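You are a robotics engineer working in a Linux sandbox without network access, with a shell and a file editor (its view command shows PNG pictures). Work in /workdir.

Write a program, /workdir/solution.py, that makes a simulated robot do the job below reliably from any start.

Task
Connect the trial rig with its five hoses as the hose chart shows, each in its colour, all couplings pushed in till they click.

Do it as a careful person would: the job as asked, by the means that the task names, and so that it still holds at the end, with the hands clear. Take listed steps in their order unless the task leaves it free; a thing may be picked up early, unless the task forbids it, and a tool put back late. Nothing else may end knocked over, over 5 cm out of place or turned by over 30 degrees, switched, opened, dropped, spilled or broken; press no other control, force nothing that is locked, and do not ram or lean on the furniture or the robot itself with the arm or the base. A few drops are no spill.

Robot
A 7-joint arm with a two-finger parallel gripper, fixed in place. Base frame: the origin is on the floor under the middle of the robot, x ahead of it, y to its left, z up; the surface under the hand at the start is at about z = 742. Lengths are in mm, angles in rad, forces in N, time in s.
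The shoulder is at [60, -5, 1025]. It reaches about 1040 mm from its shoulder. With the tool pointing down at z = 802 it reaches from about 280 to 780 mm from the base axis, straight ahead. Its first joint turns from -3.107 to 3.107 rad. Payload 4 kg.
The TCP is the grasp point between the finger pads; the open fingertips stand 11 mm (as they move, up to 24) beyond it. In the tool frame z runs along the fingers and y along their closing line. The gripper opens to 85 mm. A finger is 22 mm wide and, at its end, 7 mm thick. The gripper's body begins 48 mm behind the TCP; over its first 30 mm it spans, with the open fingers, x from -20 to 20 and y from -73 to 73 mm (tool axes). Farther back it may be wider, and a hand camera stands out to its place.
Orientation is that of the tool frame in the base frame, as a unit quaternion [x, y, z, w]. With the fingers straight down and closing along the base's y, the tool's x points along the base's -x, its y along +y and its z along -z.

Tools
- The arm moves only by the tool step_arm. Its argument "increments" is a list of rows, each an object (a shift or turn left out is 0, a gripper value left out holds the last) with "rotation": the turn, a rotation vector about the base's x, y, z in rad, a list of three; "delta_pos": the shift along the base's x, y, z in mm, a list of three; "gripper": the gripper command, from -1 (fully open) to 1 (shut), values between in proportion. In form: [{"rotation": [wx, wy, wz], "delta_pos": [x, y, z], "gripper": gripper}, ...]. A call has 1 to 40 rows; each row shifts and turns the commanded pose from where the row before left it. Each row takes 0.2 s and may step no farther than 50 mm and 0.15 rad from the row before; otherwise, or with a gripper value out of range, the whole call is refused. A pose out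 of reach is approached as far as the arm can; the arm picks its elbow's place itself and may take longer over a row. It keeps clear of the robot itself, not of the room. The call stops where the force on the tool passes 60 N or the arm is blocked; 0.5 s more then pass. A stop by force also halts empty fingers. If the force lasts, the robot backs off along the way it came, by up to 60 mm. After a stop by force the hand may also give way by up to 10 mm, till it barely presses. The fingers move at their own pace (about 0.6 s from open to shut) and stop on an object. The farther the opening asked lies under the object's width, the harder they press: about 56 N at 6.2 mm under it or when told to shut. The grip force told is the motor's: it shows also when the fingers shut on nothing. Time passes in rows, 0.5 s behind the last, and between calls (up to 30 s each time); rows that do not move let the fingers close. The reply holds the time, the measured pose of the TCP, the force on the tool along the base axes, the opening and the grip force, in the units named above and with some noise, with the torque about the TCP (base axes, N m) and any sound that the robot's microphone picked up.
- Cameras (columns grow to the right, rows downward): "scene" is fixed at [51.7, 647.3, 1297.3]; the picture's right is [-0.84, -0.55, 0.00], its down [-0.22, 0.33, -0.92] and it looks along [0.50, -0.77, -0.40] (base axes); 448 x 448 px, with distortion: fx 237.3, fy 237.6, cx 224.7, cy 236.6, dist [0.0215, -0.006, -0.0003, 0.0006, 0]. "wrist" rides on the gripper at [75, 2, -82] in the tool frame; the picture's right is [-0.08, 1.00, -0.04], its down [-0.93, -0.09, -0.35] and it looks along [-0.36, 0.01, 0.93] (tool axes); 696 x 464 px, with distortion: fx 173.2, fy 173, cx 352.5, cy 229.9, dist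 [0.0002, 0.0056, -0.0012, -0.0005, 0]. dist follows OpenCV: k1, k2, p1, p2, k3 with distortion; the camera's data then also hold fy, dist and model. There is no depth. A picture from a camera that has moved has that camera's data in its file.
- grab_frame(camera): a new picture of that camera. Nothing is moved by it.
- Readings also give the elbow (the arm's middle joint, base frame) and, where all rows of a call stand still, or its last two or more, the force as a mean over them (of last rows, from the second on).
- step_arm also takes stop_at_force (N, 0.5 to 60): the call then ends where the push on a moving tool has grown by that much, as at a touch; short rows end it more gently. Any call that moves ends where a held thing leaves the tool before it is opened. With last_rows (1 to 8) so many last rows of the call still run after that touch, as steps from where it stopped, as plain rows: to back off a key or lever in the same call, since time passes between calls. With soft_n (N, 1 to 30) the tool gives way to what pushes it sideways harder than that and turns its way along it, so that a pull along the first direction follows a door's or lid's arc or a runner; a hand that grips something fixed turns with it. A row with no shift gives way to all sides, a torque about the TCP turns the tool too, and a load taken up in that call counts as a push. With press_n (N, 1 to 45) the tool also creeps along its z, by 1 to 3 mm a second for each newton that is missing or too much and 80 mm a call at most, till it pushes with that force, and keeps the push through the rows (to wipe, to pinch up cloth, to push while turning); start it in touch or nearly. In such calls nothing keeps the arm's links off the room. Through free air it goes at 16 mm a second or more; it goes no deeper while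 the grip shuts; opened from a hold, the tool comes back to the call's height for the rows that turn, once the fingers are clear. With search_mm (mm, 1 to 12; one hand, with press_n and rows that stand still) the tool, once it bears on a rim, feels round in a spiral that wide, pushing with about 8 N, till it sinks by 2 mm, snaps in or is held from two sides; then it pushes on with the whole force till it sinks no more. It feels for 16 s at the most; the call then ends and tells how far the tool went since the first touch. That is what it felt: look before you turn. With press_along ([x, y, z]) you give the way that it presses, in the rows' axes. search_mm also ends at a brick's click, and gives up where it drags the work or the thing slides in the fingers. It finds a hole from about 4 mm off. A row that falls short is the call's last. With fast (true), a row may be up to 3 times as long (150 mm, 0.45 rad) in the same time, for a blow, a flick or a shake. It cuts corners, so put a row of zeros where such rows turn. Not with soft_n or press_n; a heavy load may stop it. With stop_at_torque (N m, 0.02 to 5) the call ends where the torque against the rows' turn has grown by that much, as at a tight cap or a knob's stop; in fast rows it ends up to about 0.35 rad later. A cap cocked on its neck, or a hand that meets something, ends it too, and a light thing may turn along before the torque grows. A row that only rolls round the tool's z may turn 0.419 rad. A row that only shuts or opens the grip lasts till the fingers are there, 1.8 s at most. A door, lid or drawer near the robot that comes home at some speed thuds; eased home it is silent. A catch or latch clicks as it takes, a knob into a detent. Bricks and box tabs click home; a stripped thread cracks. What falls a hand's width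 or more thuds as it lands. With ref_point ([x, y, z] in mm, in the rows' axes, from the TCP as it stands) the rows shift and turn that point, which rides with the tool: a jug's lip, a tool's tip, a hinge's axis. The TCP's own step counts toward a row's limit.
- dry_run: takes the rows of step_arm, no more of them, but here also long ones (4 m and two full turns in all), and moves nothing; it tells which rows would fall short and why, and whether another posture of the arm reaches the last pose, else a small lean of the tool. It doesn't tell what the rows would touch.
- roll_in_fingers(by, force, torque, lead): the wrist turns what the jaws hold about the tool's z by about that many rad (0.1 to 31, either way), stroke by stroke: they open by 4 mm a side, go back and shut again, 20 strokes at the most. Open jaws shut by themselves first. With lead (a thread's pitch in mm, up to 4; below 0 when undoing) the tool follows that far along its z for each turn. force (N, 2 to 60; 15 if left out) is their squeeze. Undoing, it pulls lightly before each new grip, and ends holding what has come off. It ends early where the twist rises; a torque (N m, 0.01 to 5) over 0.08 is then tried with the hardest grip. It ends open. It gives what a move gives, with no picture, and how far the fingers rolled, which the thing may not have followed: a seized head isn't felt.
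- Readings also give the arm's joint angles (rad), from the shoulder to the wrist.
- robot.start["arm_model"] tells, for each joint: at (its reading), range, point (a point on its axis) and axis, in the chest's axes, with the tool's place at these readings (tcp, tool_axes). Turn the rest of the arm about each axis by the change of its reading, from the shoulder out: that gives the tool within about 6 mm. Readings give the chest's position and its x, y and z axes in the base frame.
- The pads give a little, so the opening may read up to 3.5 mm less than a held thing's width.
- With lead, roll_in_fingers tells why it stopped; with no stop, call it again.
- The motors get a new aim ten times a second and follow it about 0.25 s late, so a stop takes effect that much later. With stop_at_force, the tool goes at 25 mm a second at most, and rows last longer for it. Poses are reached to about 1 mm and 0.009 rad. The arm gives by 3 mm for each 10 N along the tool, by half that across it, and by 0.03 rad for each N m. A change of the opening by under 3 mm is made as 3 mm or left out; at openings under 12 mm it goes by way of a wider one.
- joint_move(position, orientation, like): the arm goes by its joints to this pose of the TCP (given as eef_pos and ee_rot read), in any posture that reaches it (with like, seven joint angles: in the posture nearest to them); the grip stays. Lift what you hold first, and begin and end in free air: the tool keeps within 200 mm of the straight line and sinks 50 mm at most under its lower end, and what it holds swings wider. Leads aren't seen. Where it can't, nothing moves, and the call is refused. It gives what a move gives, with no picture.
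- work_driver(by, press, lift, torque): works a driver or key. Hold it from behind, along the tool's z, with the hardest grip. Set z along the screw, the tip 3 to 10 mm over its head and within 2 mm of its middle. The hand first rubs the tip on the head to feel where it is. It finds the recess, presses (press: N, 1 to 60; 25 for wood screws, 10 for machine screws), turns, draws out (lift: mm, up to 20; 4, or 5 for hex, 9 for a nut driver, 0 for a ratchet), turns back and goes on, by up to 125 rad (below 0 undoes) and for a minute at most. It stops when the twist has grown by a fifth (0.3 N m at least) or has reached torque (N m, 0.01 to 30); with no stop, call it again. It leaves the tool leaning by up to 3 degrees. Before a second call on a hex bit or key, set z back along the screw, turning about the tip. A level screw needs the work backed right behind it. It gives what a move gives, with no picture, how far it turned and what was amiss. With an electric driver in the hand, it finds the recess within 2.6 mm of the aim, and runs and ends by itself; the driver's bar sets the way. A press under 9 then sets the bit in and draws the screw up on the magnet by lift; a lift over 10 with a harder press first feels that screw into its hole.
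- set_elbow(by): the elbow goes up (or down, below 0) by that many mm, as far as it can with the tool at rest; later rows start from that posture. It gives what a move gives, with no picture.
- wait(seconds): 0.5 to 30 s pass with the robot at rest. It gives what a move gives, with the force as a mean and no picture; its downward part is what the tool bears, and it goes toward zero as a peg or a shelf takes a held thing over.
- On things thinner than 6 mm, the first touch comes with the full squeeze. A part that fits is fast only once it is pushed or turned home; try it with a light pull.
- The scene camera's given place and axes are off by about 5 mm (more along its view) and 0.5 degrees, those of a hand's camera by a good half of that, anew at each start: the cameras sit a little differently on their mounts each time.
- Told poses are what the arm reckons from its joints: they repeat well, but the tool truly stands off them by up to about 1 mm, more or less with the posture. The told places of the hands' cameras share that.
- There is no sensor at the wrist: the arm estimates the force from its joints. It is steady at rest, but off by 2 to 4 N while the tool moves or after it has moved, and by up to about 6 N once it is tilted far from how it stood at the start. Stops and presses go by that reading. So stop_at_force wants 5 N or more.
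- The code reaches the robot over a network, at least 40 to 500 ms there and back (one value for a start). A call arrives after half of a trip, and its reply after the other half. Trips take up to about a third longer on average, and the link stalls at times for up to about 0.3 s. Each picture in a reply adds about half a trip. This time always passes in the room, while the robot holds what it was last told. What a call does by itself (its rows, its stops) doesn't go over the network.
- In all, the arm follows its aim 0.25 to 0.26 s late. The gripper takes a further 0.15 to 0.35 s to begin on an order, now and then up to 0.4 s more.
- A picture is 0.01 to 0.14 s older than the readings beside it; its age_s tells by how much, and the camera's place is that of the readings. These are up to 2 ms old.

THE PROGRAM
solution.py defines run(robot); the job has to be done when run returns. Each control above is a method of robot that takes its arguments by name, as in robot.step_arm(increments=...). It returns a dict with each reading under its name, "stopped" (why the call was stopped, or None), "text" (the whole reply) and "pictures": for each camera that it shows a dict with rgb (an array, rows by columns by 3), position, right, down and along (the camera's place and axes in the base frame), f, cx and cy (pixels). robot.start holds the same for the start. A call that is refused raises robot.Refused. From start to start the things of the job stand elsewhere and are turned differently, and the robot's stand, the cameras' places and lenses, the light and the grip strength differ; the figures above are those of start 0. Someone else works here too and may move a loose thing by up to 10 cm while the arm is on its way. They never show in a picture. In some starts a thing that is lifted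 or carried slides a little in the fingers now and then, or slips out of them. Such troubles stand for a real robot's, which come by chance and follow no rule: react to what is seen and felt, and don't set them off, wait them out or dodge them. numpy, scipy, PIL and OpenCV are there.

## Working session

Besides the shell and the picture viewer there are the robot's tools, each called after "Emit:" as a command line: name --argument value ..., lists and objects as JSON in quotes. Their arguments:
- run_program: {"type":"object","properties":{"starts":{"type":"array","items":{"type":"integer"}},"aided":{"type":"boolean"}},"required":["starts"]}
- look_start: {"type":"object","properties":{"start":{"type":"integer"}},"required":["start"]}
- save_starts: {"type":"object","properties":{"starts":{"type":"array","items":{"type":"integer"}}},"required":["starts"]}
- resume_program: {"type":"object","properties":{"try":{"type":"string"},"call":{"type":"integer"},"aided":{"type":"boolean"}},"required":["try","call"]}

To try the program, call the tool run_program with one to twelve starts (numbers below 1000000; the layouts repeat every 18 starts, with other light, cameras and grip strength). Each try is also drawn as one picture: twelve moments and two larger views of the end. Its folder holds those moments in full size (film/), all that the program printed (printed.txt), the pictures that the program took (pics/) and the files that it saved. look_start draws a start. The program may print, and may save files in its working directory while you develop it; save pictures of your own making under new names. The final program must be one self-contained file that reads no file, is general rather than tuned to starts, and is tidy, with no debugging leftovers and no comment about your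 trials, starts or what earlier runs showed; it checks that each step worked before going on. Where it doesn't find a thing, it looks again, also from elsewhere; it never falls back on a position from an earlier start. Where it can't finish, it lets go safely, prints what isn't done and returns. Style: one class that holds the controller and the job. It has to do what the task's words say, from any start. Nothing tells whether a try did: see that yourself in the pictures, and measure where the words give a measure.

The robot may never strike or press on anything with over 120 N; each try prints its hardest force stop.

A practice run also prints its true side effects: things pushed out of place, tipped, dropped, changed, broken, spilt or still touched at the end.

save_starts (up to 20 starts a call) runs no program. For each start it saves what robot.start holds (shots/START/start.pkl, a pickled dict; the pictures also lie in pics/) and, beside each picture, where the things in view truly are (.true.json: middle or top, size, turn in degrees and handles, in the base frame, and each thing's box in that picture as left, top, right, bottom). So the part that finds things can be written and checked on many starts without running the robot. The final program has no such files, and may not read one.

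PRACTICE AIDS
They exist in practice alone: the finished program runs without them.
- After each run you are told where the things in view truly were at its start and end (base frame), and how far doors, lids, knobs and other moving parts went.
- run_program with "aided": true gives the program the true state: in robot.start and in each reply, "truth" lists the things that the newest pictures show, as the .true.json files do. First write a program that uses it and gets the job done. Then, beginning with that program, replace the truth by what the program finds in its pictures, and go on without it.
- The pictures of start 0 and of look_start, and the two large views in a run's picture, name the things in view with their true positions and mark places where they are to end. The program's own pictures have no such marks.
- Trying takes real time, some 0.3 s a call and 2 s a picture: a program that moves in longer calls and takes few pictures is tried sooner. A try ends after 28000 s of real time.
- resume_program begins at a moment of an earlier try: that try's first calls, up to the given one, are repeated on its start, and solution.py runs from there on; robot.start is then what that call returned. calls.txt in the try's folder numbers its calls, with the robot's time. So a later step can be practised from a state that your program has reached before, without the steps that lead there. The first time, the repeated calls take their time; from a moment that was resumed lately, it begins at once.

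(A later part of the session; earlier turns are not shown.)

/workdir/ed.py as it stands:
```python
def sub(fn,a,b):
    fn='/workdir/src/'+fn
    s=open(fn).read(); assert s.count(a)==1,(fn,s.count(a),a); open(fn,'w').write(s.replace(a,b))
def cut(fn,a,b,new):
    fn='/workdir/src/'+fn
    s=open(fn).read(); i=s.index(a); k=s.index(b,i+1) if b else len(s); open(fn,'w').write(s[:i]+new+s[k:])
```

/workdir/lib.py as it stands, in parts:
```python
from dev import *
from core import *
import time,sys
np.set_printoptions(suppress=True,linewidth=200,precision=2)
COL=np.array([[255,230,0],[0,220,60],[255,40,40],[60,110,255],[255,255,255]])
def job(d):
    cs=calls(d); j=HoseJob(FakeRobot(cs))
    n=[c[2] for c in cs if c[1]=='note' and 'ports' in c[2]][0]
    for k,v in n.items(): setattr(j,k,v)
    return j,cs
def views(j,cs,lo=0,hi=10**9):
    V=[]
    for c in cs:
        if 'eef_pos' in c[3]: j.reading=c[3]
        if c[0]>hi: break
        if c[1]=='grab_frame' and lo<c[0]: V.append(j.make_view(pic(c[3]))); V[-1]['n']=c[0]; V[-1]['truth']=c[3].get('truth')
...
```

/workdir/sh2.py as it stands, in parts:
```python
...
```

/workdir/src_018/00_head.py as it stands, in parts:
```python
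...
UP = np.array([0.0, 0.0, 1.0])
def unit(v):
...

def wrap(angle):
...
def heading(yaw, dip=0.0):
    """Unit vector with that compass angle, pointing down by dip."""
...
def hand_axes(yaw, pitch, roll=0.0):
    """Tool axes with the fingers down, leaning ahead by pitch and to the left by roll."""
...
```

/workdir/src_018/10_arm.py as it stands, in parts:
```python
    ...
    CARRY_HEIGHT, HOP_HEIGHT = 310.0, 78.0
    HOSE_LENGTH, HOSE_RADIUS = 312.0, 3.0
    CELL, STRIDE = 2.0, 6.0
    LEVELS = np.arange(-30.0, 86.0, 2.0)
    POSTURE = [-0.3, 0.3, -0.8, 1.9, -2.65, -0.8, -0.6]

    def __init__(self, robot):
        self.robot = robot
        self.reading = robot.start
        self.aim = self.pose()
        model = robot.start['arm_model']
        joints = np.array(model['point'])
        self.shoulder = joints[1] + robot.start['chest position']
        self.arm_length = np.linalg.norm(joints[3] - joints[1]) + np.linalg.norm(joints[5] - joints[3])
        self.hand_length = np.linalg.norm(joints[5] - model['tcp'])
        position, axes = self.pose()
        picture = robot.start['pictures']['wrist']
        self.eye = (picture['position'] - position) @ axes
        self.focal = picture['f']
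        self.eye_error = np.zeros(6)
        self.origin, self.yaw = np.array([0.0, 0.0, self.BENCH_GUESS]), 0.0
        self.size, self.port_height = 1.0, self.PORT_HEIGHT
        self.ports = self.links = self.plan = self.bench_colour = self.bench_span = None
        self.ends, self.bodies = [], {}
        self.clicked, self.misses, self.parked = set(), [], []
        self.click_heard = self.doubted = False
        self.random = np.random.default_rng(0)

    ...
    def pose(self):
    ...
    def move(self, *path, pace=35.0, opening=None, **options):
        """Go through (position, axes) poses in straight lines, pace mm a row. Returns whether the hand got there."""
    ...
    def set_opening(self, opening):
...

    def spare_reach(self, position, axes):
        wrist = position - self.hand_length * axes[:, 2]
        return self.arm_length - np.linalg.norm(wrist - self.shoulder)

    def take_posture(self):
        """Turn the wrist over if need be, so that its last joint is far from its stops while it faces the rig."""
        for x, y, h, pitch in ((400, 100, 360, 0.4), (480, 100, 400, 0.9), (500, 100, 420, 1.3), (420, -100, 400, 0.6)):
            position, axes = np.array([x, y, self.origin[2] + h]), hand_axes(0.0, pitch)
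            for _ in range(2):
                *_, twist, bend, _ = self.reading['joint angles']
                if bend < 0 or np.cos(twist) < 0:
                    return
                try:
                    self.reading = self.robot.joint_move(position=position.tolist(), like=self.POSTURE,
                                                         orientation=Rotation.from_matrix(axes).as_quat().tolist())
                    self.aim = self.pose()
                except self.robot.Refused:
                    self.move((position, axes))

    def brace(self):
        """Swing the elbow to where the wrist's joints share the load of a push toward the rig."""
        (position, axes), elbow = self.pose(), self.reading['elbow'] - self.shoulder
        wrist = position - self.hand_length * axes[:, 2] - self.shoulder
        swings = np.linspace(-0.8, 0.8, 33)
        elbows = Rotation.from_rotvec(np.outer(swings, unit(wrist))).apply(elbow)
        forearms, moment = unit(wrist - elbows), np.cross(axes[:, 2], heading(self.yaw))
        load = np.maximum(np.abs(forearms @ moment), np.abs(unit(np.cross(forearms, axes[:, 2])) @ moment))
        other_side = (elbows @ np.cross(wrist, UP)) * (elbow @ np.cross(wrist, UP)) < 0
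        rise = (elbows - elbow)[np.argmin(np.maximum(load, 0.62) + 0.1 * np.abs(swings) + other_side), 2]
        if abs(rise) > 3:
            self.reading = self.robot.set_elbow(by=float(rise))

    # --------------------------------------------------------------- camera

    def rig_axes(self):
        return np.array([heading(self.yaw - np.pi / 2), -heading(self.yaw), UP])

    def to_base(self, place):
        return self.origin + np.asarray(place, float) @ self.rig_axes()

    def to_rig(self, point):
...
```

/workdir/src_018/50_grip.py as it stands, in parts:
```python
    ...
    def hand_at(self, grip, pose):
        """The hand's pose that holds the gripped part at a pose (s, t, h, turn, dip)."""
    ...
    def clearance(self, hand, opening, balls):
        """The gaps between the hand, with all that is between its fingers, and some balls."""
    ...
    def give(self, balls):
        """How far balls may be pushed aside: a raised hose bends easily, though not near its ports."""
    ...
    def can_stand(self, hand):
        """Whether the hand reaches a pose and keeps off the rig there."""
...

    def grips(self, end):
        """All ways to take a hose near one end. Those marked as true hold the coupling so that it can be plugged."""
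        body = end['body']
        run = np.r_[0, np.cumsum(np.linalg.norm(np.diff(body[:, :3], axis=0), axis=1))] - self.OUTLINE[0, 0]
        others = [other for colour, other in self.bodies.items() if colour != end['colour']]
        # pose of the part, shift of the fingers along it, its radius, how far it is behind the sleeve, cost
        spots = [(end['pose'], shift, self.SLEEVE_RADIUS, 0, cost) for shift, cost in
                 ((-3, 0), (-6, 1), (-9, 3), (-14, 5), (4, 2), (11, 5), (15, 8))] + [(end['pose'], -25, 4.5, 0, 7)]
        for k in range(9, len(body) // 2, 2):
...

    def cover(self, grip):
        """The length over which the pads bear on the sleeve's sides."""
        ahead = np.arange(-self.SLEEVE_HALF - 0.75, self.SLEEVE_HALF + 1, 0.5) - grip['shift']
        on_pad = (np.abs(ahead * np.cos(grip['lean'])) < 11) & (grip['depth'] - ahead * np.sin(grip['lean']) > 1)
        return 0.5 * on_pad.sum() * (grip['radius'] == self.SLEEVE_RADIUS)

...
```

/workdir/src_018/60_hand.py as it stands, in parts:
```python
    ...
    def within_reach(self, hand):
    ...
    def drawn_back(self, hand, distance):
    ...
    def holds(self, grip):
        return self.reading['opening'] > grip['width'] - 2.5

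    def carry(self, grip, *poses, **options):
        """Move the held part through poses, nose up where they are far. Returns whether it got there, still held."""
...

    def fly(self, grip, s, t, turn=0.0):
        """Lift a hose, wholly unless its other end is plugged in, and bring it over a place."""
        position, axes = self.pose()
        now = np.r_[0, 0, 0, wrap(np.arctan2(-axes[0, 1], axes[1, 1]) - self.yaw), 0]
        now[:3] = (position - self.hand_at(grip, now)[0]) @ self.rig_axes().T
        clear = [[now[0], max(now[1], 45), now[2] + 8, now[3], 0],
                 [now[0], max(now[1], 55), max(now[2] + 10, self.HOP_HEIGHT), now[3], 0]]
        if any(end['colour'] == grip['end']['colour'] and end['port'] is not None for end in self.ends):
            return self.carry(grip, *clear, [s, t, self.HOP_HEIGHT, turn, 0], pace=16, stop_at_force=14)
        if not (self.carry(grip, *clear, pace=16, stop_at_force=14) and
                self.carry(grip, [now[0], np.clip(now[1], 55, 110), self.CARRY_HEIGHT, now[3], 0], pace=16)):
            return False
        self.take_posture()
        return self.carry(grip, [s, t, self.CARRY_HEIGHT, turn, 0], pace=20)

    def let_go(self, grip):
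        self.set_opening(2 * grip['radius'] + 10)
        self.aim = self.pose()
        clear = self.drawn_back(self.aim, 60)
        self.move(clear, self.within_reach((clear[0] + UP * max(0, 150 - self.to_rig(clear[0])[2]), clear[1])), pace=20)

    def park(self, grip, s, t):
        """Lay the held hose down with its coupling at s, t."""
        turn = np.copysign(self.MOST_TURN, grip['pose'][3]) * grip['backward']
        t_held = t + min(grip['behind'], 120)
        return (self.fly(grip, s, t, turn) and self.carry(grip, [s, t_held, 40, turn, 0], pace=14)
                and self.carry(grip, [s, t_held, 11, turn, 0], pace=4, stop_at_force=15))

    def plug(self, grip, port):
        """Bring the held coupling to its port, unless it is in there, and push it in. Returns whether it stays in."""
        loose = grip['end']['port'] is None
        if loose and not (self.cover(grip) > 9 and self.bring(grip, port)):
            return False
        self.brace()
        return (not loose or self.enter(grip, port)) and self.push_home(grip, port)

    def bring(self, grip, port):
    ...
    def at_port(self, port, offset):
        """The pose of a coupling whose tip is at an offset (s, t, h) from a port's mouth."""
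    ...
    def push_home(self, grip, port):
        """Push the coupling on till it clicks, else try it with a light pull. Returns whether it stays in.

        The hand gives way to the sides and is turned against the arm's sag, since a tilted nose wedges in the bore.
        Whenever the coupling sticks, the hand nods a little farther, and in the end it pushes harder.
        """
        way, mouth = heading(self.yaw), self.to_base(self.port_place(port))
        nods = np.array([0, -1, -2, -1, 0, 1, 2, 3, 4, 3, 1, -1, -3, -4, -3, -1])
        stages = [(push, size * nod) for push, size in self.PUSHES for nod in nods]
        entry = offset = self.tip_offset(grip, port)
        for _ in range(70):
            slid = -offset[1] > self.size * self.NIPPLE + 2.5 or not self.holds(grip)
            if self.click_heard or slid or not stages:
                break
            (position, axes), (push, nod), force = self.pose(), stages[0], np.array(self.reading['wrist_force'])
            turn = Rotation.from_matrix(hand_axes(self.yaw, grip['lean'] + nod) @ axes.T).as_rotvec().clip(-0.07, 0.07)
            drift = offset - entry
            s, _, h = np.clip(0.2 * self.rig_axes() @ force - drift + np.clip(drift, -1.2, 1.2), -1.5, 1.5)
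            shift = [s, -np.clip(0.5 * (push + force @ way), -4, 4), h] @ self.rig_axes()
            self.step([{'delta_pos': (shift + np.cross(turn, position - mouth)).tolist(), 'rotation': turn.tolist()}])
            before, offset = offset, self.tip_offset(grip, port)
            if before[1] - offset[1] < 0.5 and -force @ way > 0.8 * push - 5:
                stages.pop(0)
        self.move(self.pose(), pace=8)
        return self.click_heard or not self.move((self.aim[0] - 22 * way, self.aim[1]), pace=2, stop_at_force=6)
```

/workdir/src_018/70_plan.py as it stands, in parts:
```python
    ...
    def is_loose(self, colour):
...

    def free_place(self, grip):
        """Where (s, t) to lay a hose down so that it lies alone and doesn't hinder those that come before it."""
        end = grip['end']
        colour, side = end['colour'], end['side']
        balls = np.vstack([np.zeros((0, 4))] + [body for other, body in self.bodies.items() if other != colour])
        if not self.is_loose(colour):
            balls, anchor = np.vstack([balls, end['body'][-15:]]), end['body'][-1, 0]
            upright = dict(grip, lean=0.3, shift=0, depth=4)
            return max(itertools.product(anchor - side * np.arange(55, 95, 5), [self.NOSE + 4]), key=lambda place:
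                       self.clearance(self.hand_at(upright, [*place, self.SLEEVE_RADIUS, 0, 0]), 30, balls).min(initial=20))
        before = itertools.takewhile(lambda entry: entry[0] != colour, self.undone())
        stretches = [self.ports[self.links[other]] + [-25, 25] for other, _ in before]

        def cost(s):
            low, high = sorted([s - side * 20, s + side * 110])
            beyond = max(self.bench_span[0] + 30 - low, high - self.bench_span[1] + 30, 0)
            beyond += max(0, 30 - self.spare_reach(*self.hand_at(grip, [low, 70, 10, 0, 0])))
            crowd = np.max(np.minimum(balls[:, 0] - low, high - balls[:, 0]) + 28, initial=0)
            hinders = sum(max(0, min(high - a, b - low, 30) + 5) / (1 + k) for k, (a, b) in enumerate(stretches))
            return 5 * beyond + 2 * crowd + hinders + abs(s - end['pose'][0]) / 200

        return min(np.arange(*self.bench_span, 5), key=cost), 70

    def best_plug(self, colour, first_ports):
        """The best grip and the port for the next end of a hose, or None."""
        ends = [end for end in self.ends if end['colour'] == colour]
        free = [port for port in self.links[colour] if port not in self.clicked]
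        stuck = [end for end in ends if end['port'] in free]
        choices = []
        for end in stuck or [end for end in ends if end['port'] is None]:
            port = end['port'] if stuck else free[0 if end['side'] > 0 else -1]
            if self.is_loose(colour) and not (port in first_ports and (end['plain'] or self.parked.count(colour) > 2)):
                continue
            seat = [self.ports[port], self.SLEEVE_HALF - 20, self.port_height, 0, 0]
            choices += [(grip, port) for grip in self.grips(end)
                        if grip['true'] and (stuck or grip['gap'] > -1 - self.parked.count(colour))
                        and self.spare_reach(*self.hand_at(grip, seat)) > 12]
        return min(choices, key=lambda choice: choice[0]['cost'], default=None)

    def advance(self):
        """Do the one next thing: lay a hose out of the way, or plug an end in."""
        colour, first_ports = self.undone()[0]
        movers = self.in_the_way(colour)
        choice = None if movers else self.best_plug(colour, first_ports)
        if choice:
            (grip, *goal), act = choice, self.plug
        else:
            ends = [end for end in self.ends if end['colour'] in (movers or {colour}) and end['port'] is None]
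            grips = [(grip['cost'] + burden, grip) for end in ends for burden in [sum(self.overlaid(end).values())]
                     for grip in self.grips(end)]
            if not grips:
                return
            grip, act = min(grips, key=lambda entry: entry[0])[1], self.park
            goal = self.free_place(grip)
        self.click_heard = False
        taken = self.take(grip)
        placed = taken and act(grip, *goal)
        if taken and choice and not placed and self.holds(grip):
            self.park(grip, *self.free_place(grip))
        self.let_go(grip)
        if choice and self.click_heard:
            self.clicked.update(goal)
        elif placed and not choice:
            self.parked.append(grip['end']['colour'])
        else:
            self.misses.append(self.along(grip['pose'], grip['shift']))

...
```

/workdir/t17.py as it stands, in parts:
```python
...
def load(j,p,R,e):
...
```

View /workdir/v/b.png

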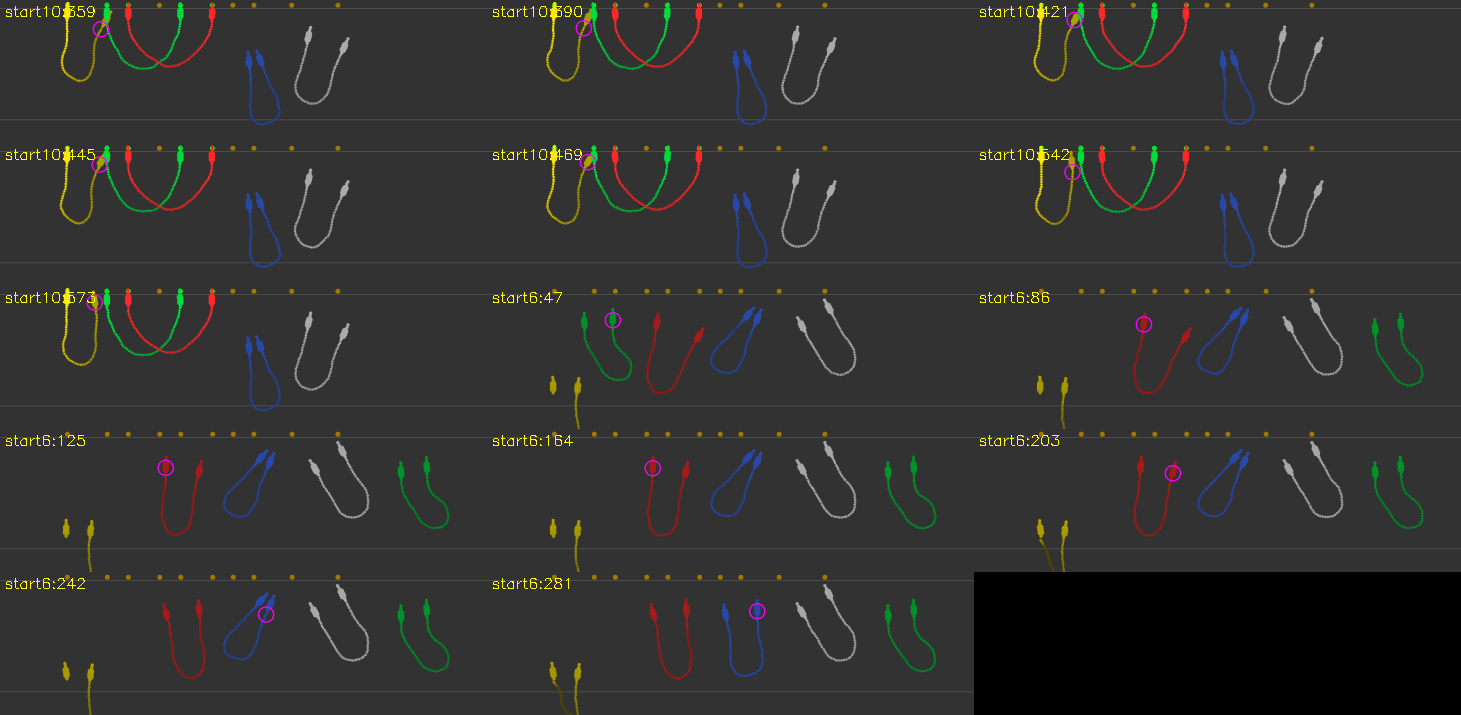

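```bash
cd /workdir && python3 sh2.py 018_start10 475 492 | cut -c1-100; echo; python3 sh2.py 018_start6 639 653 | cut -c1-100; echo;  python3 sh2.py 018_start6 725 729 | cut -c1-100; grep -n "728" runs/018_start6/log.txt; python3 t17.py 018 2>&1 | grep -v '^[0-9] '
```

```text
475 [76.5 34.5 22.4] [-0.474  0.595  0.001] F [-2  0 -2] o 20.1 ([82.5, 21.4, 9.5], 87, -24)  
476 [78.5 25.2 13. ] [-0.472  0.599  0.001] F [-5  2  3] o 20.1 ([82.5, 21.4, 9.5], 87, -25)  
477 [79.7 24.9 12.6] [-0.471  0.6    0.003] F [-3  1  2] o 15.6 ([81.5, 21.4, 8.5], 88, -26)  
478 [221.7  53.5  76.9] [0.001 0.409 0.001] F [-2 -1  1] o 15.6 ([221.4, 49.9, 72.5], 76, -1)  
479 [222.   36.8  35.7] [0.003 0.409 0.001] F [-1  0  2] o 15.6 ([221.4, 33.9, 31.5], 76, -1)  
480 [222.3  32.4  36.1] [0.001 0.409 0.001] F [-1  0  2] o 15.6 ([222.4, 28.9, 31.5], 76, -1)  
481 [219.1  32.9  39.7] [0.003 0.409 0.001] F [-2 -1  0] o 15.6 ([218.4, 28.8, 35.5], 76, -1)  
482 [219.1  32.8  39.8] [0.003 0.409 0.001] F [-2 -1  0] o 15.6 ([218.4, 28.8, 35.5], 76, -1)  
483 [219.4  25.3  39.5] [0.005 0.401 0.   ] F [-1  6  3] o 15.6 ([219.5, 21.8, 35.5], 76, -1)  
484 [219.3  25.2  39. ] [0.005 0.394 0.   ] F [ 0 12  4] o 15.6 ([219.5, 21.8, 34.5], 75, -1)  
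485 [219.   25.3  38. ] [0.003 0.401 0.001] F [ 0 17  5] o 15.6 ([218.5, 21.8, 33.5], 76, -1)  
486 [218.7  25.3  37.6] [-0.001  0.403 -0.007] F [ 2 24  7] o 15.6 ([218.5, 21.8, 33.5], 76, -1)  
487 [218.5  25.5  37.2] [ 0.001  0.405 -0.001] F [ 2 28  6] o 15.6 ([218.5, 21.8, 32.5], 76, -1)  
488 [218.5  25.3  38.1] [0.001 0.374 0.001] F [ 1 32  5] o 15.6 ([218.5, 21.8, 33.5], 74, -2)  
489 [218.1  24.9  38.4] [ 0.003  0.348 -0.001] F [ 1 34  3] o 15.6 ([218.5, 21.8, 33.5], 73, -2)  
490 [218.2  25.   37.8] [0.004 0.372 0.007] F [ 1 33  2] o 15.6 ([218.5, 21.8, 33.5], 74, -2)  
491 [218.2  25.5  36.8] [ 0.006  0.407 -0.004] F [-1 35  2] o 15.6 ([218.5, 21.8, 32.5], 76, -1)  
492 [218.   25.7  35.9] [-0.007  0.443  0.003] F [ 0 37  1] o 15.6 ([217.5, 21.8, 31.5], 78, -2)  

639 [82.5 55.2 12.7] [-0.579  0.307  0.004] F [-3  1  5] o 21.7 ([86.9, 41.5, 8.5], 89, -29)  
640 [85.1 57.3  8.9] [-0.579  0.3    0.   ] F [1 4 9] o 15.6 ([93.6, 44.2, 8.5], 89, -33)  
641 [220.2  58.5  78.4] [0.    0.3   0.002] F [-2  1  0] o 15.6 ([219.1, 46.4, 69.5], 36, -9)  
642 [219.2  41.4  38.5] [-0.   0.3  0. ] F [-1  1  0] o 15.6 ([217.9, 29.2, 29.5], 36, -9)  
643 [219.4  37.2  38.3] [-0.   0.3  0. ] F [-2  1  0] o 15.6 ([218.3, 25.2, 29.5], 36, -9)  
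644 [220.8  38.3  39.5] [ 0.002  0.302 -0.   ] F [-2  2  0] o 15.6 ([220.2, 26.4, 30.5], 36, -9)  
645 [220.7  38.4  39.2] [ 0.002  0.3   -0.   ] F [-2  2  0] o 15.6 ([220.2, 26.4, 30.5], 36, -9)  
646 [220.5  27.9  38.4] [-0.   0.3  0. ] F [0 3 0] o 15.6 ([219.4, 15.3, 29.5], 36, -9)  
647 [219.2  26.1  38.8] [0.002 0.293 0.   ] F [1 6 2] o 15.6 ([218.5, 14.2, 29.5], 35, -9)  
648 [219.1  23.9  39.2] [0.004 0.3   0.004] F [-2  9  1] o 15.6 ([218.6, 13.2, 29.5], 30, -10)  
649 [218.1  20.4  39.4] [-0.003  0.297 -0.003] F [-1 11  2] o 15.6 ([217.8, 11.1, 29.5], 23, -12)  
650 [217.9  18.9  39.8] [-0.001  0.295 -0.005] F [-1 15  3] o 15.6 ([217.9, 10.1, 29.5], 20, -12)  
651 [217.7  14.9  40.7] [0.003 0.3   0.006] F [ 0 14  5] o 15.6 ([217.0, 9.0, 30.5], 9, -12)  
652 [217.2  14.8  40.2] [0.    0.298 0.004] F [0 5 0] o 15.6 ([217.0, 9.0, 29.5], 8, -12)  
653 [216.7  35.5  40. ] [0.001 0.302 0.006] F [-1  1  0] o 15.6 ([216.9, 29.1, 29.5], 11, -12)  

725 [237.7  88.6  23. ] [0.265 0.3   0.001] F [-1  3  2] o 20.5 ([234.0, 76.2, 10.5], 97, 12)  
726 [238.4  88.2  22.3] [0.265 0.298 0.001] F [-2  3  2] o 20.1 ([234.0, 76.2, 10.5], 97, 12)  
727 [239.3  81.8  12.1] [ 0.262  0.303 -0.005] F [ 3  4 13] o 22.4 ([235.3, 73.3, 13.5], 113, 16)  
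728 [237.7  82.2  13.7] [ 0.264  0.306 -0.002] F [ 1  5 16] o 15.6 ([234.4, 72.2, 13.5], 111, 20)  
729 [237.6  83.7  82.8] [0.264 0.301 0.005] F [-2 -1 -1] o 15.6 ([235.3, 73.3, 82.5], 111, 20)  
43:[728 t1290] take red [236.  80.   8.] [0.27 0.  ] shi -3.0 beh 0.0 lea 0.3 ope 20.2 gap -2.7 wid 15.6 F19 ok
44:[728 t1290]   plug 6 peak 18 FAIL None 34
tart10 p1:41(0.3) p4:59(0.3) p2:41(0.4) p5:76(0.3) p0:39(0.2) p3:73(0.2) p3:62(0.2) p8:58(0.1) p6:65(0.4) p9:27(0.3) p9:28(0.2) p7:39(0.2)
tart11 p4:48(0.4) p1:40(0.3) p2:40(0.4) p5:50(0.4) p0:36(0.2) p3:53(0.3) p8:41(0.5) p6:51(0.5) p9:36(1.1) p7:41(0.7)
tart12 p4:50(0.3) p1:39(0.3) p2:39(0.4) p5:56(0.3) p0:35(0.2) p3:40(0.4) p6:56(0.4) p8:43(0.4) p9:37(1.1) p7:42(0.7)
tart13 p4:45(0.4) p1:38(0.2) p2:39(0.3) p5:51(0.4) p0:33(0.2) p3:42(0.4) p6:55(0.4) p8:49(0.4) p9:40(0.7) p7:40(0.7)
tart16 p4:38(0.4) p1:34(0.3) p2:36(0.3) p5:44(0.4) p0:33(0.3) p3:42(0.3) p6:43(0.5) p8:54(0.4) p9:53(0.5) p7:54(0.4)
tart17 p4:56(0.3) p1:39(0.4) p2:42(0.4) p5:46(0.4) p0:38(0.3) p3:49(0.4) p6:48(0.4) p8:40(0.8) p9:32(1.1) p7:43(0.8)
tart2 p4:44(0.5) p1:40(0.4) p2:39(0.5) p5:60(0.3) p0:37(0.2) p3:53(0.3) p6:50(0.4) p8:40(0.7) p9:33(1.1) p7:41(0.8)
tart3 p1:40(0.4) p4:45(0.4) p4:48(0.5) p1:41(0.4) p2:42(0.4) p2:42(0.4) p5:44(0.5) p0:39(0.3) p0:39(0.3)
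tart5 p4:41(0.4) p1:35(0.2) p2:39(0.2) p5:48(0.4) p0:32(0.3) p3:44(0.3) p6:46(0.4) p8:60(0.4) p9:42(0.5) p7:63(0.3)
tart6 p4:40(0.5) p1:40(0.3) p2:40(0.4) p5:60(0.3) p0:36(0.2) p3:47(0.3) p3:45(0.3) p8:42(0.9) p6:49(0.7) p9:36(1.2) p7:41(0.7)
309.50006462034867
```

```bash
cd /workdir && cat > sq.py <<'E'
from lib import *
def swivel(j,r):
    j.reading=r; p,R=j.pose(); e=np.array(r['elbow']); ax=unit(p-j.hand_length*R[:,2]-j.shoulder)
    up=unit(UP-ax*ax[2]); return np.arctan2((e-j.shoulder)@np.cross(ax,up),(e-j.shoulder)@up)
if __name__=='__main__':
  for a in sys.argv[1:]:
    d,lo,hi=a.split(':'); j,cs=job('runs/'+d); print(d)
    for n,name,kw,r,st in cs:
        if int(lo)<=n<=int(hi) and name not in('note','grab_frame'):
            sw=swivel(j,r); p,R=j.pose(); e=Rotation.from_matrix(R@np.diag([-1,1,-1])).as_euler('ZXY')
            print(n,name[:4],[s for s in st if s not in('step','move','call','run','connect','advance')][-1],np.round(p),np.round([e[0],-e[2]],1),np.round(r['joint angles'],2),'sw%.2f'%sw)
E
python3 sq.py 018_start11:86:98 018_start11:350:360 018_start16:465:480 018_start10:719:722; python3 - <<'E'
import sys; sys.path.insert(0,'/workdir')
from lib import *
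j,cs=job('runs/018_start10'); m=cs[0][3]['arm_model']; print(np.array(m['range']).T, np.round(np.linalg.norm(np.diff(np.array(m['point']),axis=0),axis=1)))
print([ (c[0],c[2],c[3]['text'][:100]) for c in cs if c[1]=='set_elbow'][-3:])
E
```

```text
018_start11
87 step <genexpr> [492. 494. 874.] [-1.2  0.3] [ 0.9   1.18 -0.33  0.46 -2.6  -1.7  -2.19] sw0.36
89 step <genexpr> [509. 491. 826.] [-1.2  0.3] [ 0.89  1.25 -0.28  0.47 -2.63 -1.62 -2.18] sw0.32
90 step <genexpr> [519. 487. 783.] [-1.2  0.3] [ 0.87  1.3  -0.29  0.49 -2.62 -1.55 -2.19] sw0.32
91 step settle [521. 486. 784.] [-1.2  0.3] [ 0.87  1.3  -0.29  0.49 -2.61 -1.55 -2.18] sw0.34
92 step settle [521. 486. 784.] [-1.1  0.3] [ 0.87  1.3  -0.29  0.49 -2.61 -1.55 -2.18] sw0.32
93 step <genexpr> [523. 481. 770.] [-1.2  0.3] [ 0.86  1.3  -0.29  0.53 -2.61 -1.51 -2.2 ] sw0.32
94 step set_opening [523. 481. 771.] [-1.2  0.3] [ 0.86  1.3  -0.29  0.53 -2.61 -1.5  -2.2 ] sw0.32
95 step <genexpr> [521. 484. 839.] [-1.2  0.2] [ 0.82  1.19 -0.35  0.55 -2.63 -1.55 -2.17] sw0.36
96 step <genexpr> [ 429.  398. 1038.] [-1.1  1. ] [ 1.4   1.19  1.04  0.53 -3.06 -2.05 -1.78] sw-0.95
97 step set_opening [ 430.  398. 1038.] [-1.1  1. ] [ 1.4   1.19  1.03  0.53 -3.06 -2.05 -1.78] sw-0.95
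98 step <genexpr> [ 428.  400. 1040.] [-1.1  1. ] [ 1.39  1.19  1.03  0.52 -3.06 -2.06 -1.78] sw-0.94
018_start11
351 step <genexpr> [488. 481. 876.] [-1.3  0.3] [ 0.89  1.17 -0.3   0.5  -2.64 -1.7  -2.3 ] sw0.33
353 step <genexpr> [506. 482. 828.] [-1.3  0.3] [ 0.88  1.25 -0.3   0.47 -2.62 -1.65 -2.29] sw0.34
354 step <genexpr> [509. 469. 785.] [-1.3  0.3] [ 0.84  1.25 -0.31  0.6  -2.61 -1.52 -2.33] sw0.34
355 step settle [511. 470. 785.] [-1.3  0.3] [ 0.85  1.26 -0.31  0.58 -2.61 -1.53 -2.32] sw0.34
356 step settle [513. 469. 784.] [-1.3  0.3] [ 0.84  1.26 -0.31  0.58 -2.61 -1.53 -2.32] sw0.34
357 step <genexpr> [514. 466. 770.] [-1.3  0.3] [ 0.83  1.27 -0.31  0.62 -2.61 -1.49 -2.33] sw0.34
358 step set_opening [514. 465. 771.] [-1.3  0.3] [ 0.83  1.26 -0.31  0.62 -2.61 -1.49 -2.33] sw0.34
359 step <genexpr> [511. 466. 842.] [-1.3  0.3] [ 0.83  1.16 -0.3   0.61 -2.66 -1.57 -2.28] sw0.33
360 step <genexpr> [438. 397. 996.] [-1.3  0.9] [ 1.28  1.17  0.79  0.5  -3.06 -2.05 -1.97] sw-0.70
018_start16
466 step <genexpr> [552. 407. 891.] [-0.1 -0.1] [ 0.48  1.06 -0.61  0.73 -2.7  -1.52 -0.92] sw0.57
468 step <genexpr> [505. 510. 891.] [-0.1 -0.1] [ 0.72  1.18 -0.6   0.42 -2.67 -1.66 -1.01] sw0.61
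470 step <genexpr> [426.  42. 866.] [0.2 0.5] [-0.51  0.35 -0.69  2.5  -0.93 -0.22 -2.09] sw0.26
472 step <genexpr> [449.  46. 822.] [0.2 0.5] [-0.48  0.59 -0.74  2.48 -0.82 -0.45 -2.17] sw0.42
473 step <genexpr> [470.  50. 783.] [0.2 0.5] [-0.44  0.77 -0.72  2.44 -0.74 -0.59 -2.2 ] sw0.50
474 step settle [469.  49. 782.] [0.2 0.5] [-0.44  0.77 -0.72  2.44 -0.73 -0.6  -2.2 ] sw0.50
475 step settle [469.  50. 782.] [0.2 0.5] [-0.44  0.77 -0.72  2.44 -0.73 -0.6  -2.2 ] sw0.50
476 step <genexpr> [477.  51. 768.] [0.2 0.5] [-0.43  0.83 -0.71  2.42 -0.7  -0.63 -2.2 ] sw0.52
477 step set_opening [477.  51. 768.] [0.2 0.5] [-0.43  0.83 -0.71  2.42 -0.71 -0.63 -2.2 ] sw0.52
478 step <genexpr> [478.  52. 839.] [0.2 0.5] [-0.37  0.5  -0.6   2.37 -0.98 -0.28 -2.02] sw0.30
479 step <genexpr> [ 478.   51. 1071.] [0.2 0.5] [ 0.7  -0.08  0.57  1.96  0.01  0.76 -3.07] sw0.07
480 step <genexpr> [ 446.   72. 1085.] [0.1 0.4] [-0.71 -0.14 -0.78  1.92 -0.14  0.88 -3.05] sw-0.17
018_start10
719 step <genexpr> [ 463. -203. 1063.] [-0.4  0.3] [-1.4   0.34 -1.23  1.68 -2.72 -1.07 -0.32] sw0.42
720 step <genexpr> [ 500. -218. 1063.] [0.  0.3] [-1.35  0.55 -1.29  1.52 -2.63 -1.18  0.05] sw0.68
721 step <genexpr> [ 506. -217.  830.] [0.  0.3] [-1.13  0.78 -0.89  1.9  -2.25 -0.57 -0.26] sw0.60
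722 step <genexpr> [ 522. -192.  790.] [0.  0.3] [-0.97  0.82 -0.75  1.93 -2.14 -0.46 -0.41] sw0.54
[[-3.05 -2.2  -3.05  0.03 -3.05 -2.04 -3.05]
 [ 3.05  2.2   3.05  2.53  3.05  2.04  3.05]] [129. 211. 210. 209. 106. 168.]
[(324, {'by': 25.22555857203102}, 'time_s: 640.1\neef_pos: [520.1, 452.6, 789.6]\nee_rot: [-0.001, 0.989, -0.001, 0.147]\nwrist_force: [0.'), (723, {'by': 40.170919722405586}, 'time_s: 1390.4\neef_pos: [522.3, -192.9, 790.2]\nee_rot: [0.0, 0.989, 0.002, 0.148]\nwrist_force: [0.2,'), (831, {'by': 17.47381972730716}, 'time_s: 1531.7\neef_pos: [544.4, -191.7, 784.9]\nee_rot: [-0.002, 0.989, -0.001, 0.15]\nwrist_force: [1')]
```

```bash
cd /workdir && cat > /tmp/e.py <<'E'
import sys; sys.path.insert(0,'/workdir')
from ed import *
F='10_arm.py'
cut(F,'    def spare_reach(','    # --------------------------------------------------------------- camera','''    def spare_reach(self, position, axes):
        """How much farther out the hand could go, by the arm's length and by the bend of its wrist."""
        wrist = position - self.hand_length * axes[:, 2] - self.shoulder
        stretch = min(np.linalg.norm(wrist) / self.arm_length, 1)
        forearm = stretch * unit(wrist) - np.sqrt(1 - stretch ** 2) * unit(np.cross(np.cross(wrist, UP), wrist))
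        return min(self.arm_length - np.linalg.norm(wrist), 150 * (self.MOST_BEND - np.arccos(forearm @ axes[:, 2])))

    def elbow_circle(self):
        """The wrist and the elbow from the shoulder, and how far the elbow is swung from its highest place."""
        (position, axes), elbow = self.pose(), self.reading['elbow'] - self.shoulder
        wrist = position - self.hand_length * axes[:, 2] - self.shoulder
        aside = unit(np.cross(wrist, UP))
        return wrist, elbow, np.arctan2(elbow @ aside, elbow @ np.cross(aside, unit(wrist)))

    def swing_elbow(self, least, load=lambda forearms: 0):
        """Swing the elbow out by at least some angle, to where the load is lowest."""
        wrist, elbow, swing = self.elbow_circle()
        changes = np.copysign(np.arange(least, 1.16, 0.02), swing) - swing
        elbows = Rotation.from_rotvec(np.outer(changes, unit(wrist))).apply(elbow)
        best = np.argmin(load(unit(wrist - elbows)) + 0.1 * np.abs(changes))
        if abs(changes[best]) > 0.12:
            self.reading = self.robot.set_elbow(by=float(elbows[best, 2] - elbow[2]))

    def brace(self):
        """Let the wrist's joints share the load of a push toward the rig."""
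        along = self.pose()[1][:, 2]
        moment = np.cross(along, heading(self.yaw))
        self.swing_elbow(0.2, lambda forearms: np.abs([forearms, unit(np.cross(forearms, along))] @ moment).max(0).clip(0.62))

    def take_posture(self):
        """Keep the wrist turned over, so that its last joint is far from its stops, and the elbow out, so that it stays so."""
        for x, y, h, pitch in np.repeat(self.STAGING, 2, axis=0):
            *_, twist, bend, _ = self.reading['joint angles']
            if bend < 0 or np.cos(twist) < 0:
                return self.swing_elbow(0.6)
            position, axes = np.array([x, y, self.origin[2] + h]), hand_axes(0.0, pitch)
            try:
                self.reading = self.robot.joint_move(position=position.tolist(), like=self.POSTURE,
                                                     orientation=Rotation.from_matrix(axes).as_quat().tolist())
                self.aim = self.pose()
            except self.robot.Refused:
                self.move((position, axes))

''')
sub(F,'''    POSTURE = [''','''    MOST_BEND = 2.0
    STAGING = ((400, 100, 360, 0.4), (480, 100, 400, 0.9), (500, 100, 420, 1.3), (420, -100, 400, 0.6))
    POSTURE = [''')
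F='50_grip.py'
cut(F,'    def grips(','    def cover(','''    def other_hoses(self, colour):
        return np.vstack([np.zeros((0, 4))] + [body for other, body in self.bodies.items() if other != colour])

    def grips(self, end):
        """All ways to take a hose near one end. Those marked as true hold the coupling so that it can be plugged."""
        body, others = end['body'], self.other_hoses(end['colour'])
        run = np.r_[0, np.cumsum(np.linalg.norm(np.diff(body[:, :3], axis=0), axis=1))] - self.OUTLINE[0, 0]
        # pose of the part, shift of the fingers along it, its radius, how far it is behind the sleeve, cost
        spots = [(end['pose'], shift, self.SLEEVE_RADIUS, 0, cost) for shift, cost in
                 ((-3, 0), (-6, 1), (-9, 3), (-14, 5), (4, 2), (11, 5), (15, 8))]
        spots.append((end['pose'], -25, self.FERRULE_RADIUS, 0, 7))
        for k in range(9, len(body) // 2, 2):
            s, t, h = unit(body[k - 2, :3] - body[k + 2, :3])
            spots.append((np.r_[body[k, :3], np.arctan2(-s, -t), -np.arcsin(h)], 0, self.HOSE_RADIUS, run[k], 3 + run[k] / 3))
        # room on either side of the part, and how far the hand is off its middle
        straddles = ((7, 0), (4, 0), (2, 0), (4, 3.5), (4, -3.5), (4, 6), (4, -6))
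        for (pose, shift, radius, behind, cost), pitch, (margin, aside) in itertools.product(
                spots, (-0.15, 0.0, 0.1, 0.2, 0.3, 0.4, 0.5, 0.6), straddles):
            if aside and radius < self.SLEEVE_RADIUS:
                continue
            balls = np.vstack([others, body[(run > behind - shift + 30) | ((run < behind - 30) & (behind > 0))]])
            tried = self.tries_at(self.along(pose, shift))
            backward = abs(wrap(pose[3])) > self.MOST_TURN
            pose = np.r_[pose[:3] + aside * heading(-pose[3]), wrap(pose[3] + np.pi * backward), pose[4] * (-1) ** backward]
            shift = -shift if backward else shift
            depth = min(8.0, (max(self.along(pose, shift)[2], radius) - 11 * abs(np.sin(pitch))) / np.cos(pitch))
            grip = {'end': end, 'pose': pose, 'shift': shift, 'radius': radius, 'behind': behind, 'backward': backward,
                    'lean': pitch + pose[4], 'depth': depth, 'opening': 2 * (radius + margin)}
            hand = self.hand_at(grip, pose)
            if depth < 1.5 or (radius == self.SLEEVE_RADIUS and self.cover(grip) < 6) or not self.can_stand(hand):
                continue
            gaps = self.clearance(hand, grip['opening'], balls)
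            grip['gap'] = np.min(gaps + self.give(balls), initial=20)
            grip['true'] = self.cover(grip) > 12.5 and shift < 0 and not backward and grip['lean'] - shift / 30 > 0.33
            grip['cost'] = (cost + 0.5 * (7 - margin) + 0.8 * abs(aside) + 8 * abs(grip['lean'] - 0.25) + max(0, 4 - depth)
                            + 3 * max(0, 2 - grip['gap']) + 0.7 * np.max(2 - gaps, initial=0) + 4 * tried)
            yield grip

    def tries_at(self, place):
        return sum(np.linalg.norm(miss - place) < 7 for miss in self.misses)

    def shoulder_grip(self, end):
        """The grip for a coupling that is part way in: on its ferrule, with the pads' corners behind the sleeve."""
        shift, radius, lean = ((-28, self.FERRULE_RADIUS, 0.55), (-4, self.SLEEVE_RADIUS, 0.55))[self.pushes[end['port']] % 2]
        return {'end': end, 'pose': end['pose'], 'shift': shift, 'radius': radius, 'behind': 0, 'backward': False,
                'lean': lean, 'depth': 3 + radius, 'opening': 2 * (radius + 6)}

''')
sub('10_arm.py','HOSE_LENGTH, HOSE_RADIUS = 312.0, 3.0','HOSE_LENGTH, HOSE_RADIUS, FERRULE_RADIUS = 312.0, 3.0, 4.5')
sub('10_arm.py','''        self.click_heard = self.doubted''','''        self.pushes = [0] * self.PORTS
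        self.click_heard = self.doubted''')
F='60_hand.py'
cut(F,'    def fly(','    def let_go(','''    def way_out(self, grip):
        """The nearest pose from which the part just taken rises clear of the rig and of the hoses above it."""
        position, axes = self.pose()
        now = np.r_[0, 0, 0, wrap(np.arctan2(-axes[0, 1], axes[1, 1]) - self.yaw), 0]
        now[:3] = self.rig_axes() @ (position - self.hand_at(grip, now)[0]) + [0, 0, 6]
        now[1] = max(now[1], 45)
        balls = self.other_hoses(grip['end']['colour'])
        balls = balls[balls[:, 2] > now[2] + 4]

        def cost(pose):
            apart = np.linalg.norm(self.along(pose, self.OUTLINE[0])[:, None, :2] - balls[:, :2], axis=-1)
            caught = np.max(self.OUTLINE[1][:, None] + balls[:, 3] + 3 - apart, initial=0)
            pushed = np.max(-self.clearance(self.hand_at(grip, pose), 16, balls), initial=0)
            return np.linalg.norm(pose - now) + 10 * (caught + pushed)

        return min((now + [s, t, 0, 0, 0] for s in range(-36, 37, 6) for t in (0, 12, 24)), key=cost)

    def fly(self, grip, s, t, turn=0.0):
        """Lift a hose, wholly unless its other end is plugged in, and bring it over a place."""
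        out = self.way_out(grip)
        if not self.carry(grip, out, out + [0, 8, max(5, self.HOP_HEIGHT - out[2]), 0, 0], pace=16, stop_at_force=14):
            return False
        if not self.is_loose(grip['end']['colour']):
            return self.carry(grip, [s, t, self.HOP_HEIGHT, turn, 0], pace=16, stop_at_force=14)
        self.take_posture()
        if not self.carry(grip, [out[0], np.clip(out[1], 55, 110), self.CARRY_HEIGHT, out[3], 0], pace=16):
            return False
        self.take_posture()
        return self.carry(grip, [s, t, self.CARRY_HEIGHT, turn, 0], pace=20)

''')
cut(F,'    def let_go(','    def plug(','''    def let_go(self, grip):
        """Open the hand, after lowering what it still holds up high, and draw it back."""
        position, axes = self.aim = self.pose()
        _, t, h = self.to_rig(position)
        if h > self.HOP_HEIGHT and self.holds(grip):
            self.move((position + [0, max(0, 70 - t), 35 - h] @ self.rig_axes(), axes), pace=10, stop_at_force=15)
        self.set_opening(2 * grip['radius'] + 10)
        clear = self.within_reach(self.drawn_back(self.aim, 60))
        self.move(clear, self.within_reach((clear[0] + UP * max(0, 150 - self.to_rig(clear[0])[2]), clear[1])), pace=20)

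    def park(self, grip, s, t):
        """Lay the held hose down with its coupling at s, t."""
        turn = np.copysign(self.MOST_TURN, grip['pose'][3]) * grip['backward']
        behind, clear = min(grip['behind'], 120), max(t, self.NOSE + 6)
        if not (self.fly(grip, s, clear, turn) and self.carry(grip, [s, clear + behind, 40, turn, 0], pace=14)):
            return False
        self.carry(grip, [s, clear + behind, 11, turn, 0], [s, t + behind, 10, turn, 0], pace=4, stop_at_force=8)
        return self.holds(grip)

''')
sub(F,'''        return self.reading['opening'] > grip['width'] - 2.5''','''        return 'width' in grip and self.reading['opening'] > max(grip['width'] - 4.5, 2.5)''')
sub(F,'''self.NIPPLE + 2.5 or''','''self.NIPPLE + min(-grip['shift'] - 0.5, 7) or''')
sub(F,'''        self.brace()
''','''        self.brace()
        self.pushes[port] += not loose
''')
F='70_plan.py'
cut(F,'    def free_place(','    def advance(','''    def free_place(self, grip):
        """Where (s, t) to lay a hose down so that it lies alone and doesn't hinder those that come before it.

        A hose that is plugged in at one end goes beside that end, its nose between two units so that it stays there.
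        """
        end = grip['end']
        colour, side = end['colour'], end['side']
        if not self.is_loose(colour):
            return end['body'][-1, 0] - side * 54, 18
        undone = [other for other, _ in self.undone()]
        before = undone[:undone.index(colour)]
        stretches = [self.ports[self.links[other]] + [-25, 25] for other in before]

        def cost(s):
            low, high = sorted([s - side * 20, s + side * 110])
            beyond = max(self.bench_span[0] + 30 - low, high - self.bench_span[1] + 30, 0)
            beyond += max(0, *(30 - self.spare_reach(*self.hand_at(grip, [edge, 70, 10, 0, 0])) for edge in (low, high)))
            crowd = sum(max(0, np.minimum(body[:, 0] - low, high - body[:, 0]).max() + 28)
                        * (0.8 if other in undone[len(before):] else 2) for other, body in self.bodies.items() if other != colour)
            hinders = sum(max(0, min(high - a, b - low, 30) + 5) * weight
                          for (a, b), weight in zip(stretches, (4, 0.5, 0.33, 0.25)))
            return 5 * beyond + crowd + hinders + abs(s - end['pose'][0]) / 200

        return min(np.arange(*self.bench_span, 5), key=cost), 70

    def best_plug(self, colour, first_ports):
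        """The best grip and the port for the next end of a hose, or None."""
        ends = [end for end in self.ends if end['colour'] == colour]
        free = [port for port in self.links[colour] if port not in self.clicked]
        choices = []
        for end in ends:
            if end['port'] in free:
                return self.shoulder_grip(end), end['port']
            port = free[0 if end['side'] > 0 else -1]
            ready = port in first_ports and (end['plain'] or self.parked.count(colour) > 2)
            if end['port'] is None and (ready or not self.is_loose(colour)):
                choices += [(grip, port) for grip in self.grips(end)
                            if grip['true'] and grip['gap'] > -0.5 - 0.5 * self.parked.count(colour)
                            and self.spare_reach(*self.hand_at(grip, self.at_port(port, [0, -34, 0]))) > 12]
        return min(choices, key=lambda choice: choice[0]['cost'], default=None)

''')
E
python3 /tmp/e.py; python3 build.py; python3 t14.py 018_start10:367 018_start10:398 018_start10:425 018_start10:449 018_start10:477 018_start10:550 018_start10:581 018_start2:713 018_start5:419 018_start6:640 018_start6:686 018_start17:430 018_start11:358 018_start3:294
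cat > t25.py <<'E'
from lib import *
import glob
for d in sorted(glob.glob('runs/%s*'%sys.argv[1])):
    j,cs=job(d); out=[]
    for c in cs:
        if c[1]=='note' and 'survey' in c[2]:
            for k,v in c[2].items():
                if k!='survey': setattr(j,k,v)
        if c[1]=='note' and 'take' in c[2]:
            g=c[2]['grip']; nxt=[x for x in cs if x[0]==c[0]+1 and x[1]!='note']
            if nxt and 'park' in nxt[0][4]: out.append('%d:%s%+d>%d'%(c[0],j.COLOURS[g['end']['colour']][0],g['end']['side'],j.free_place(g)[0]))
    print(d[5:],' '.join(out))
E
python3 t25.py 018
```

```text
018_start10:367 yellow set() None 0.2
018_start10:398 yellow set() None 0.2
018_start10:425 yellow set() (array([75.84, 22.39,  8.1 , -0.49,  0.  ]), {'shift': -6.0, 'lean': 0.4, 'opening': 24.2, 'gap': -0.6, 'depth': 4.1, 'cost': 18.3}, np.int64(3)) 0.2
018_start10:449 yellow set() None 0.2
018_start10:477 yellow set() (array([76.17, 20.51, 10.38, -0.47, -0.19]), {'shift': -9.0, 'lean': 0.3, 'opening': 24.2, 'gap': 0.9, 'depth': 3.9, 'cost': 21.9}, np.int64(3)) 0.2
018_start10:550 yellow set() (array([66.88, 25.52,  8.64,  0.08,  0.04]), {'shift': -6.0, 'lean': 0.5, 'opening': 24.2, 'gap': -1.9, 'depth': 4.1, 'cost': 28.9}, np.int64(3)) 0.2
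018_start10:581 yellow set() (array([59.54, 17.45,  8.5 ,  0.12,  0.03]), {'shift': -9.0, 'lean': 0.2, 'opening': 24.2, 'gap': -2.1, 'depth': 6.7, 'cost': 24.7}, np.int64(3)) 0.2
018_start2:713 yellow set() None 0.2
018_start5:419 yellow set() (array([66.02, 24.25,  8.28, -0.16, -0.01]), {'shift': -3.0, 'lean': 0.4, 'opening': 24.2, 'gap': 1.4, 'depth': 4.3, 'cost': 9.8}, np.int64(3)) 0.2
018_start6:640 yellow set() (array([90.14, 47.75,  8.1 , -0.58,  0.  ]), {'shift': -9.0, 'lean': 0.3, 'opening': 20.2, 'gap': 0.7, 'depth': 5.1, 'cost': 13.2}, np.int64(3)) 0.2
018_start6:686 yellow set() (array([59.21, 22.05,  9.54,  0.26,  0.12]), {'shift': -9.0, 'lean': 0.5, 'opening': 24.2, 'gap': 1.6, 'depth': 6.9, 'cost': 13.4}, np.int64(3)) 0.2
018_start17:430 yellow set() (array([58.35, 17.37,  8.1 ,  0.14,  0.  ]), {'shift': -9.0, 'lean': 0.3, 'opening': 24.2, 'gap': 0.1, 'depth': 5.1, 'cost': 11.9}, np.int64(3)) 0.2
018_start11:358 yellow set() None 0.1
018_start10 55:y-1>40 88:r-1>810 367:y-1>55 398:y-1>55 550:y-1>53
018_start11 55:g-1>775 94:y+1>-46 128:y-1>44 358:y-1>46 478:w-1>675
018_start12 55:y+1>700 90:r+1>697 426:w-1>720
018_start13 55:y-1>40 88:r+1>599 390:b+1>595 423:w+1>730
018_start16 55:g-1>765 94:r-1>920 135:w-1>409 285:w+1>396 436:y-1>619 524:y+1>545 665:w-1>675
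018_start17 55:y-1>45 88:b-1>475 121:g+1>120 154:r-1>815
018_start2 55:y+1>-50 90:y+1>-51 125:g+1>678 162:r-1>906 203:w-1>421 272:w-1>535 313:w-1>651 354:w+1>322 501:w+1>397 713:y-1>54
018_start3 77:g+1>720 112:y+1>-45 152:r+1>-45
018_start5 55:g-1>855 94:y+1>915
018_start6 55:g-1>855 94:r+1>-110 133:r+1>540 172:r+1>550 211:r-1>640 250:b-1>485 557:y+1>-45 728:r+1>395Traceback (most recent call last):
  File "/workdir/t14.py", line 8, in <module>
    print(a,j.COLOURS[colour],mv,ch and (np.round(ch[0]['pose'],2),{k:round(float(ch[0][k]),1) for k in('shift','lean','opening','gap','depth','cost')},ch[1]),round(time.time()-t,1))
                                                                                  ~~~~~^^^
KeyError: 'gap'
```

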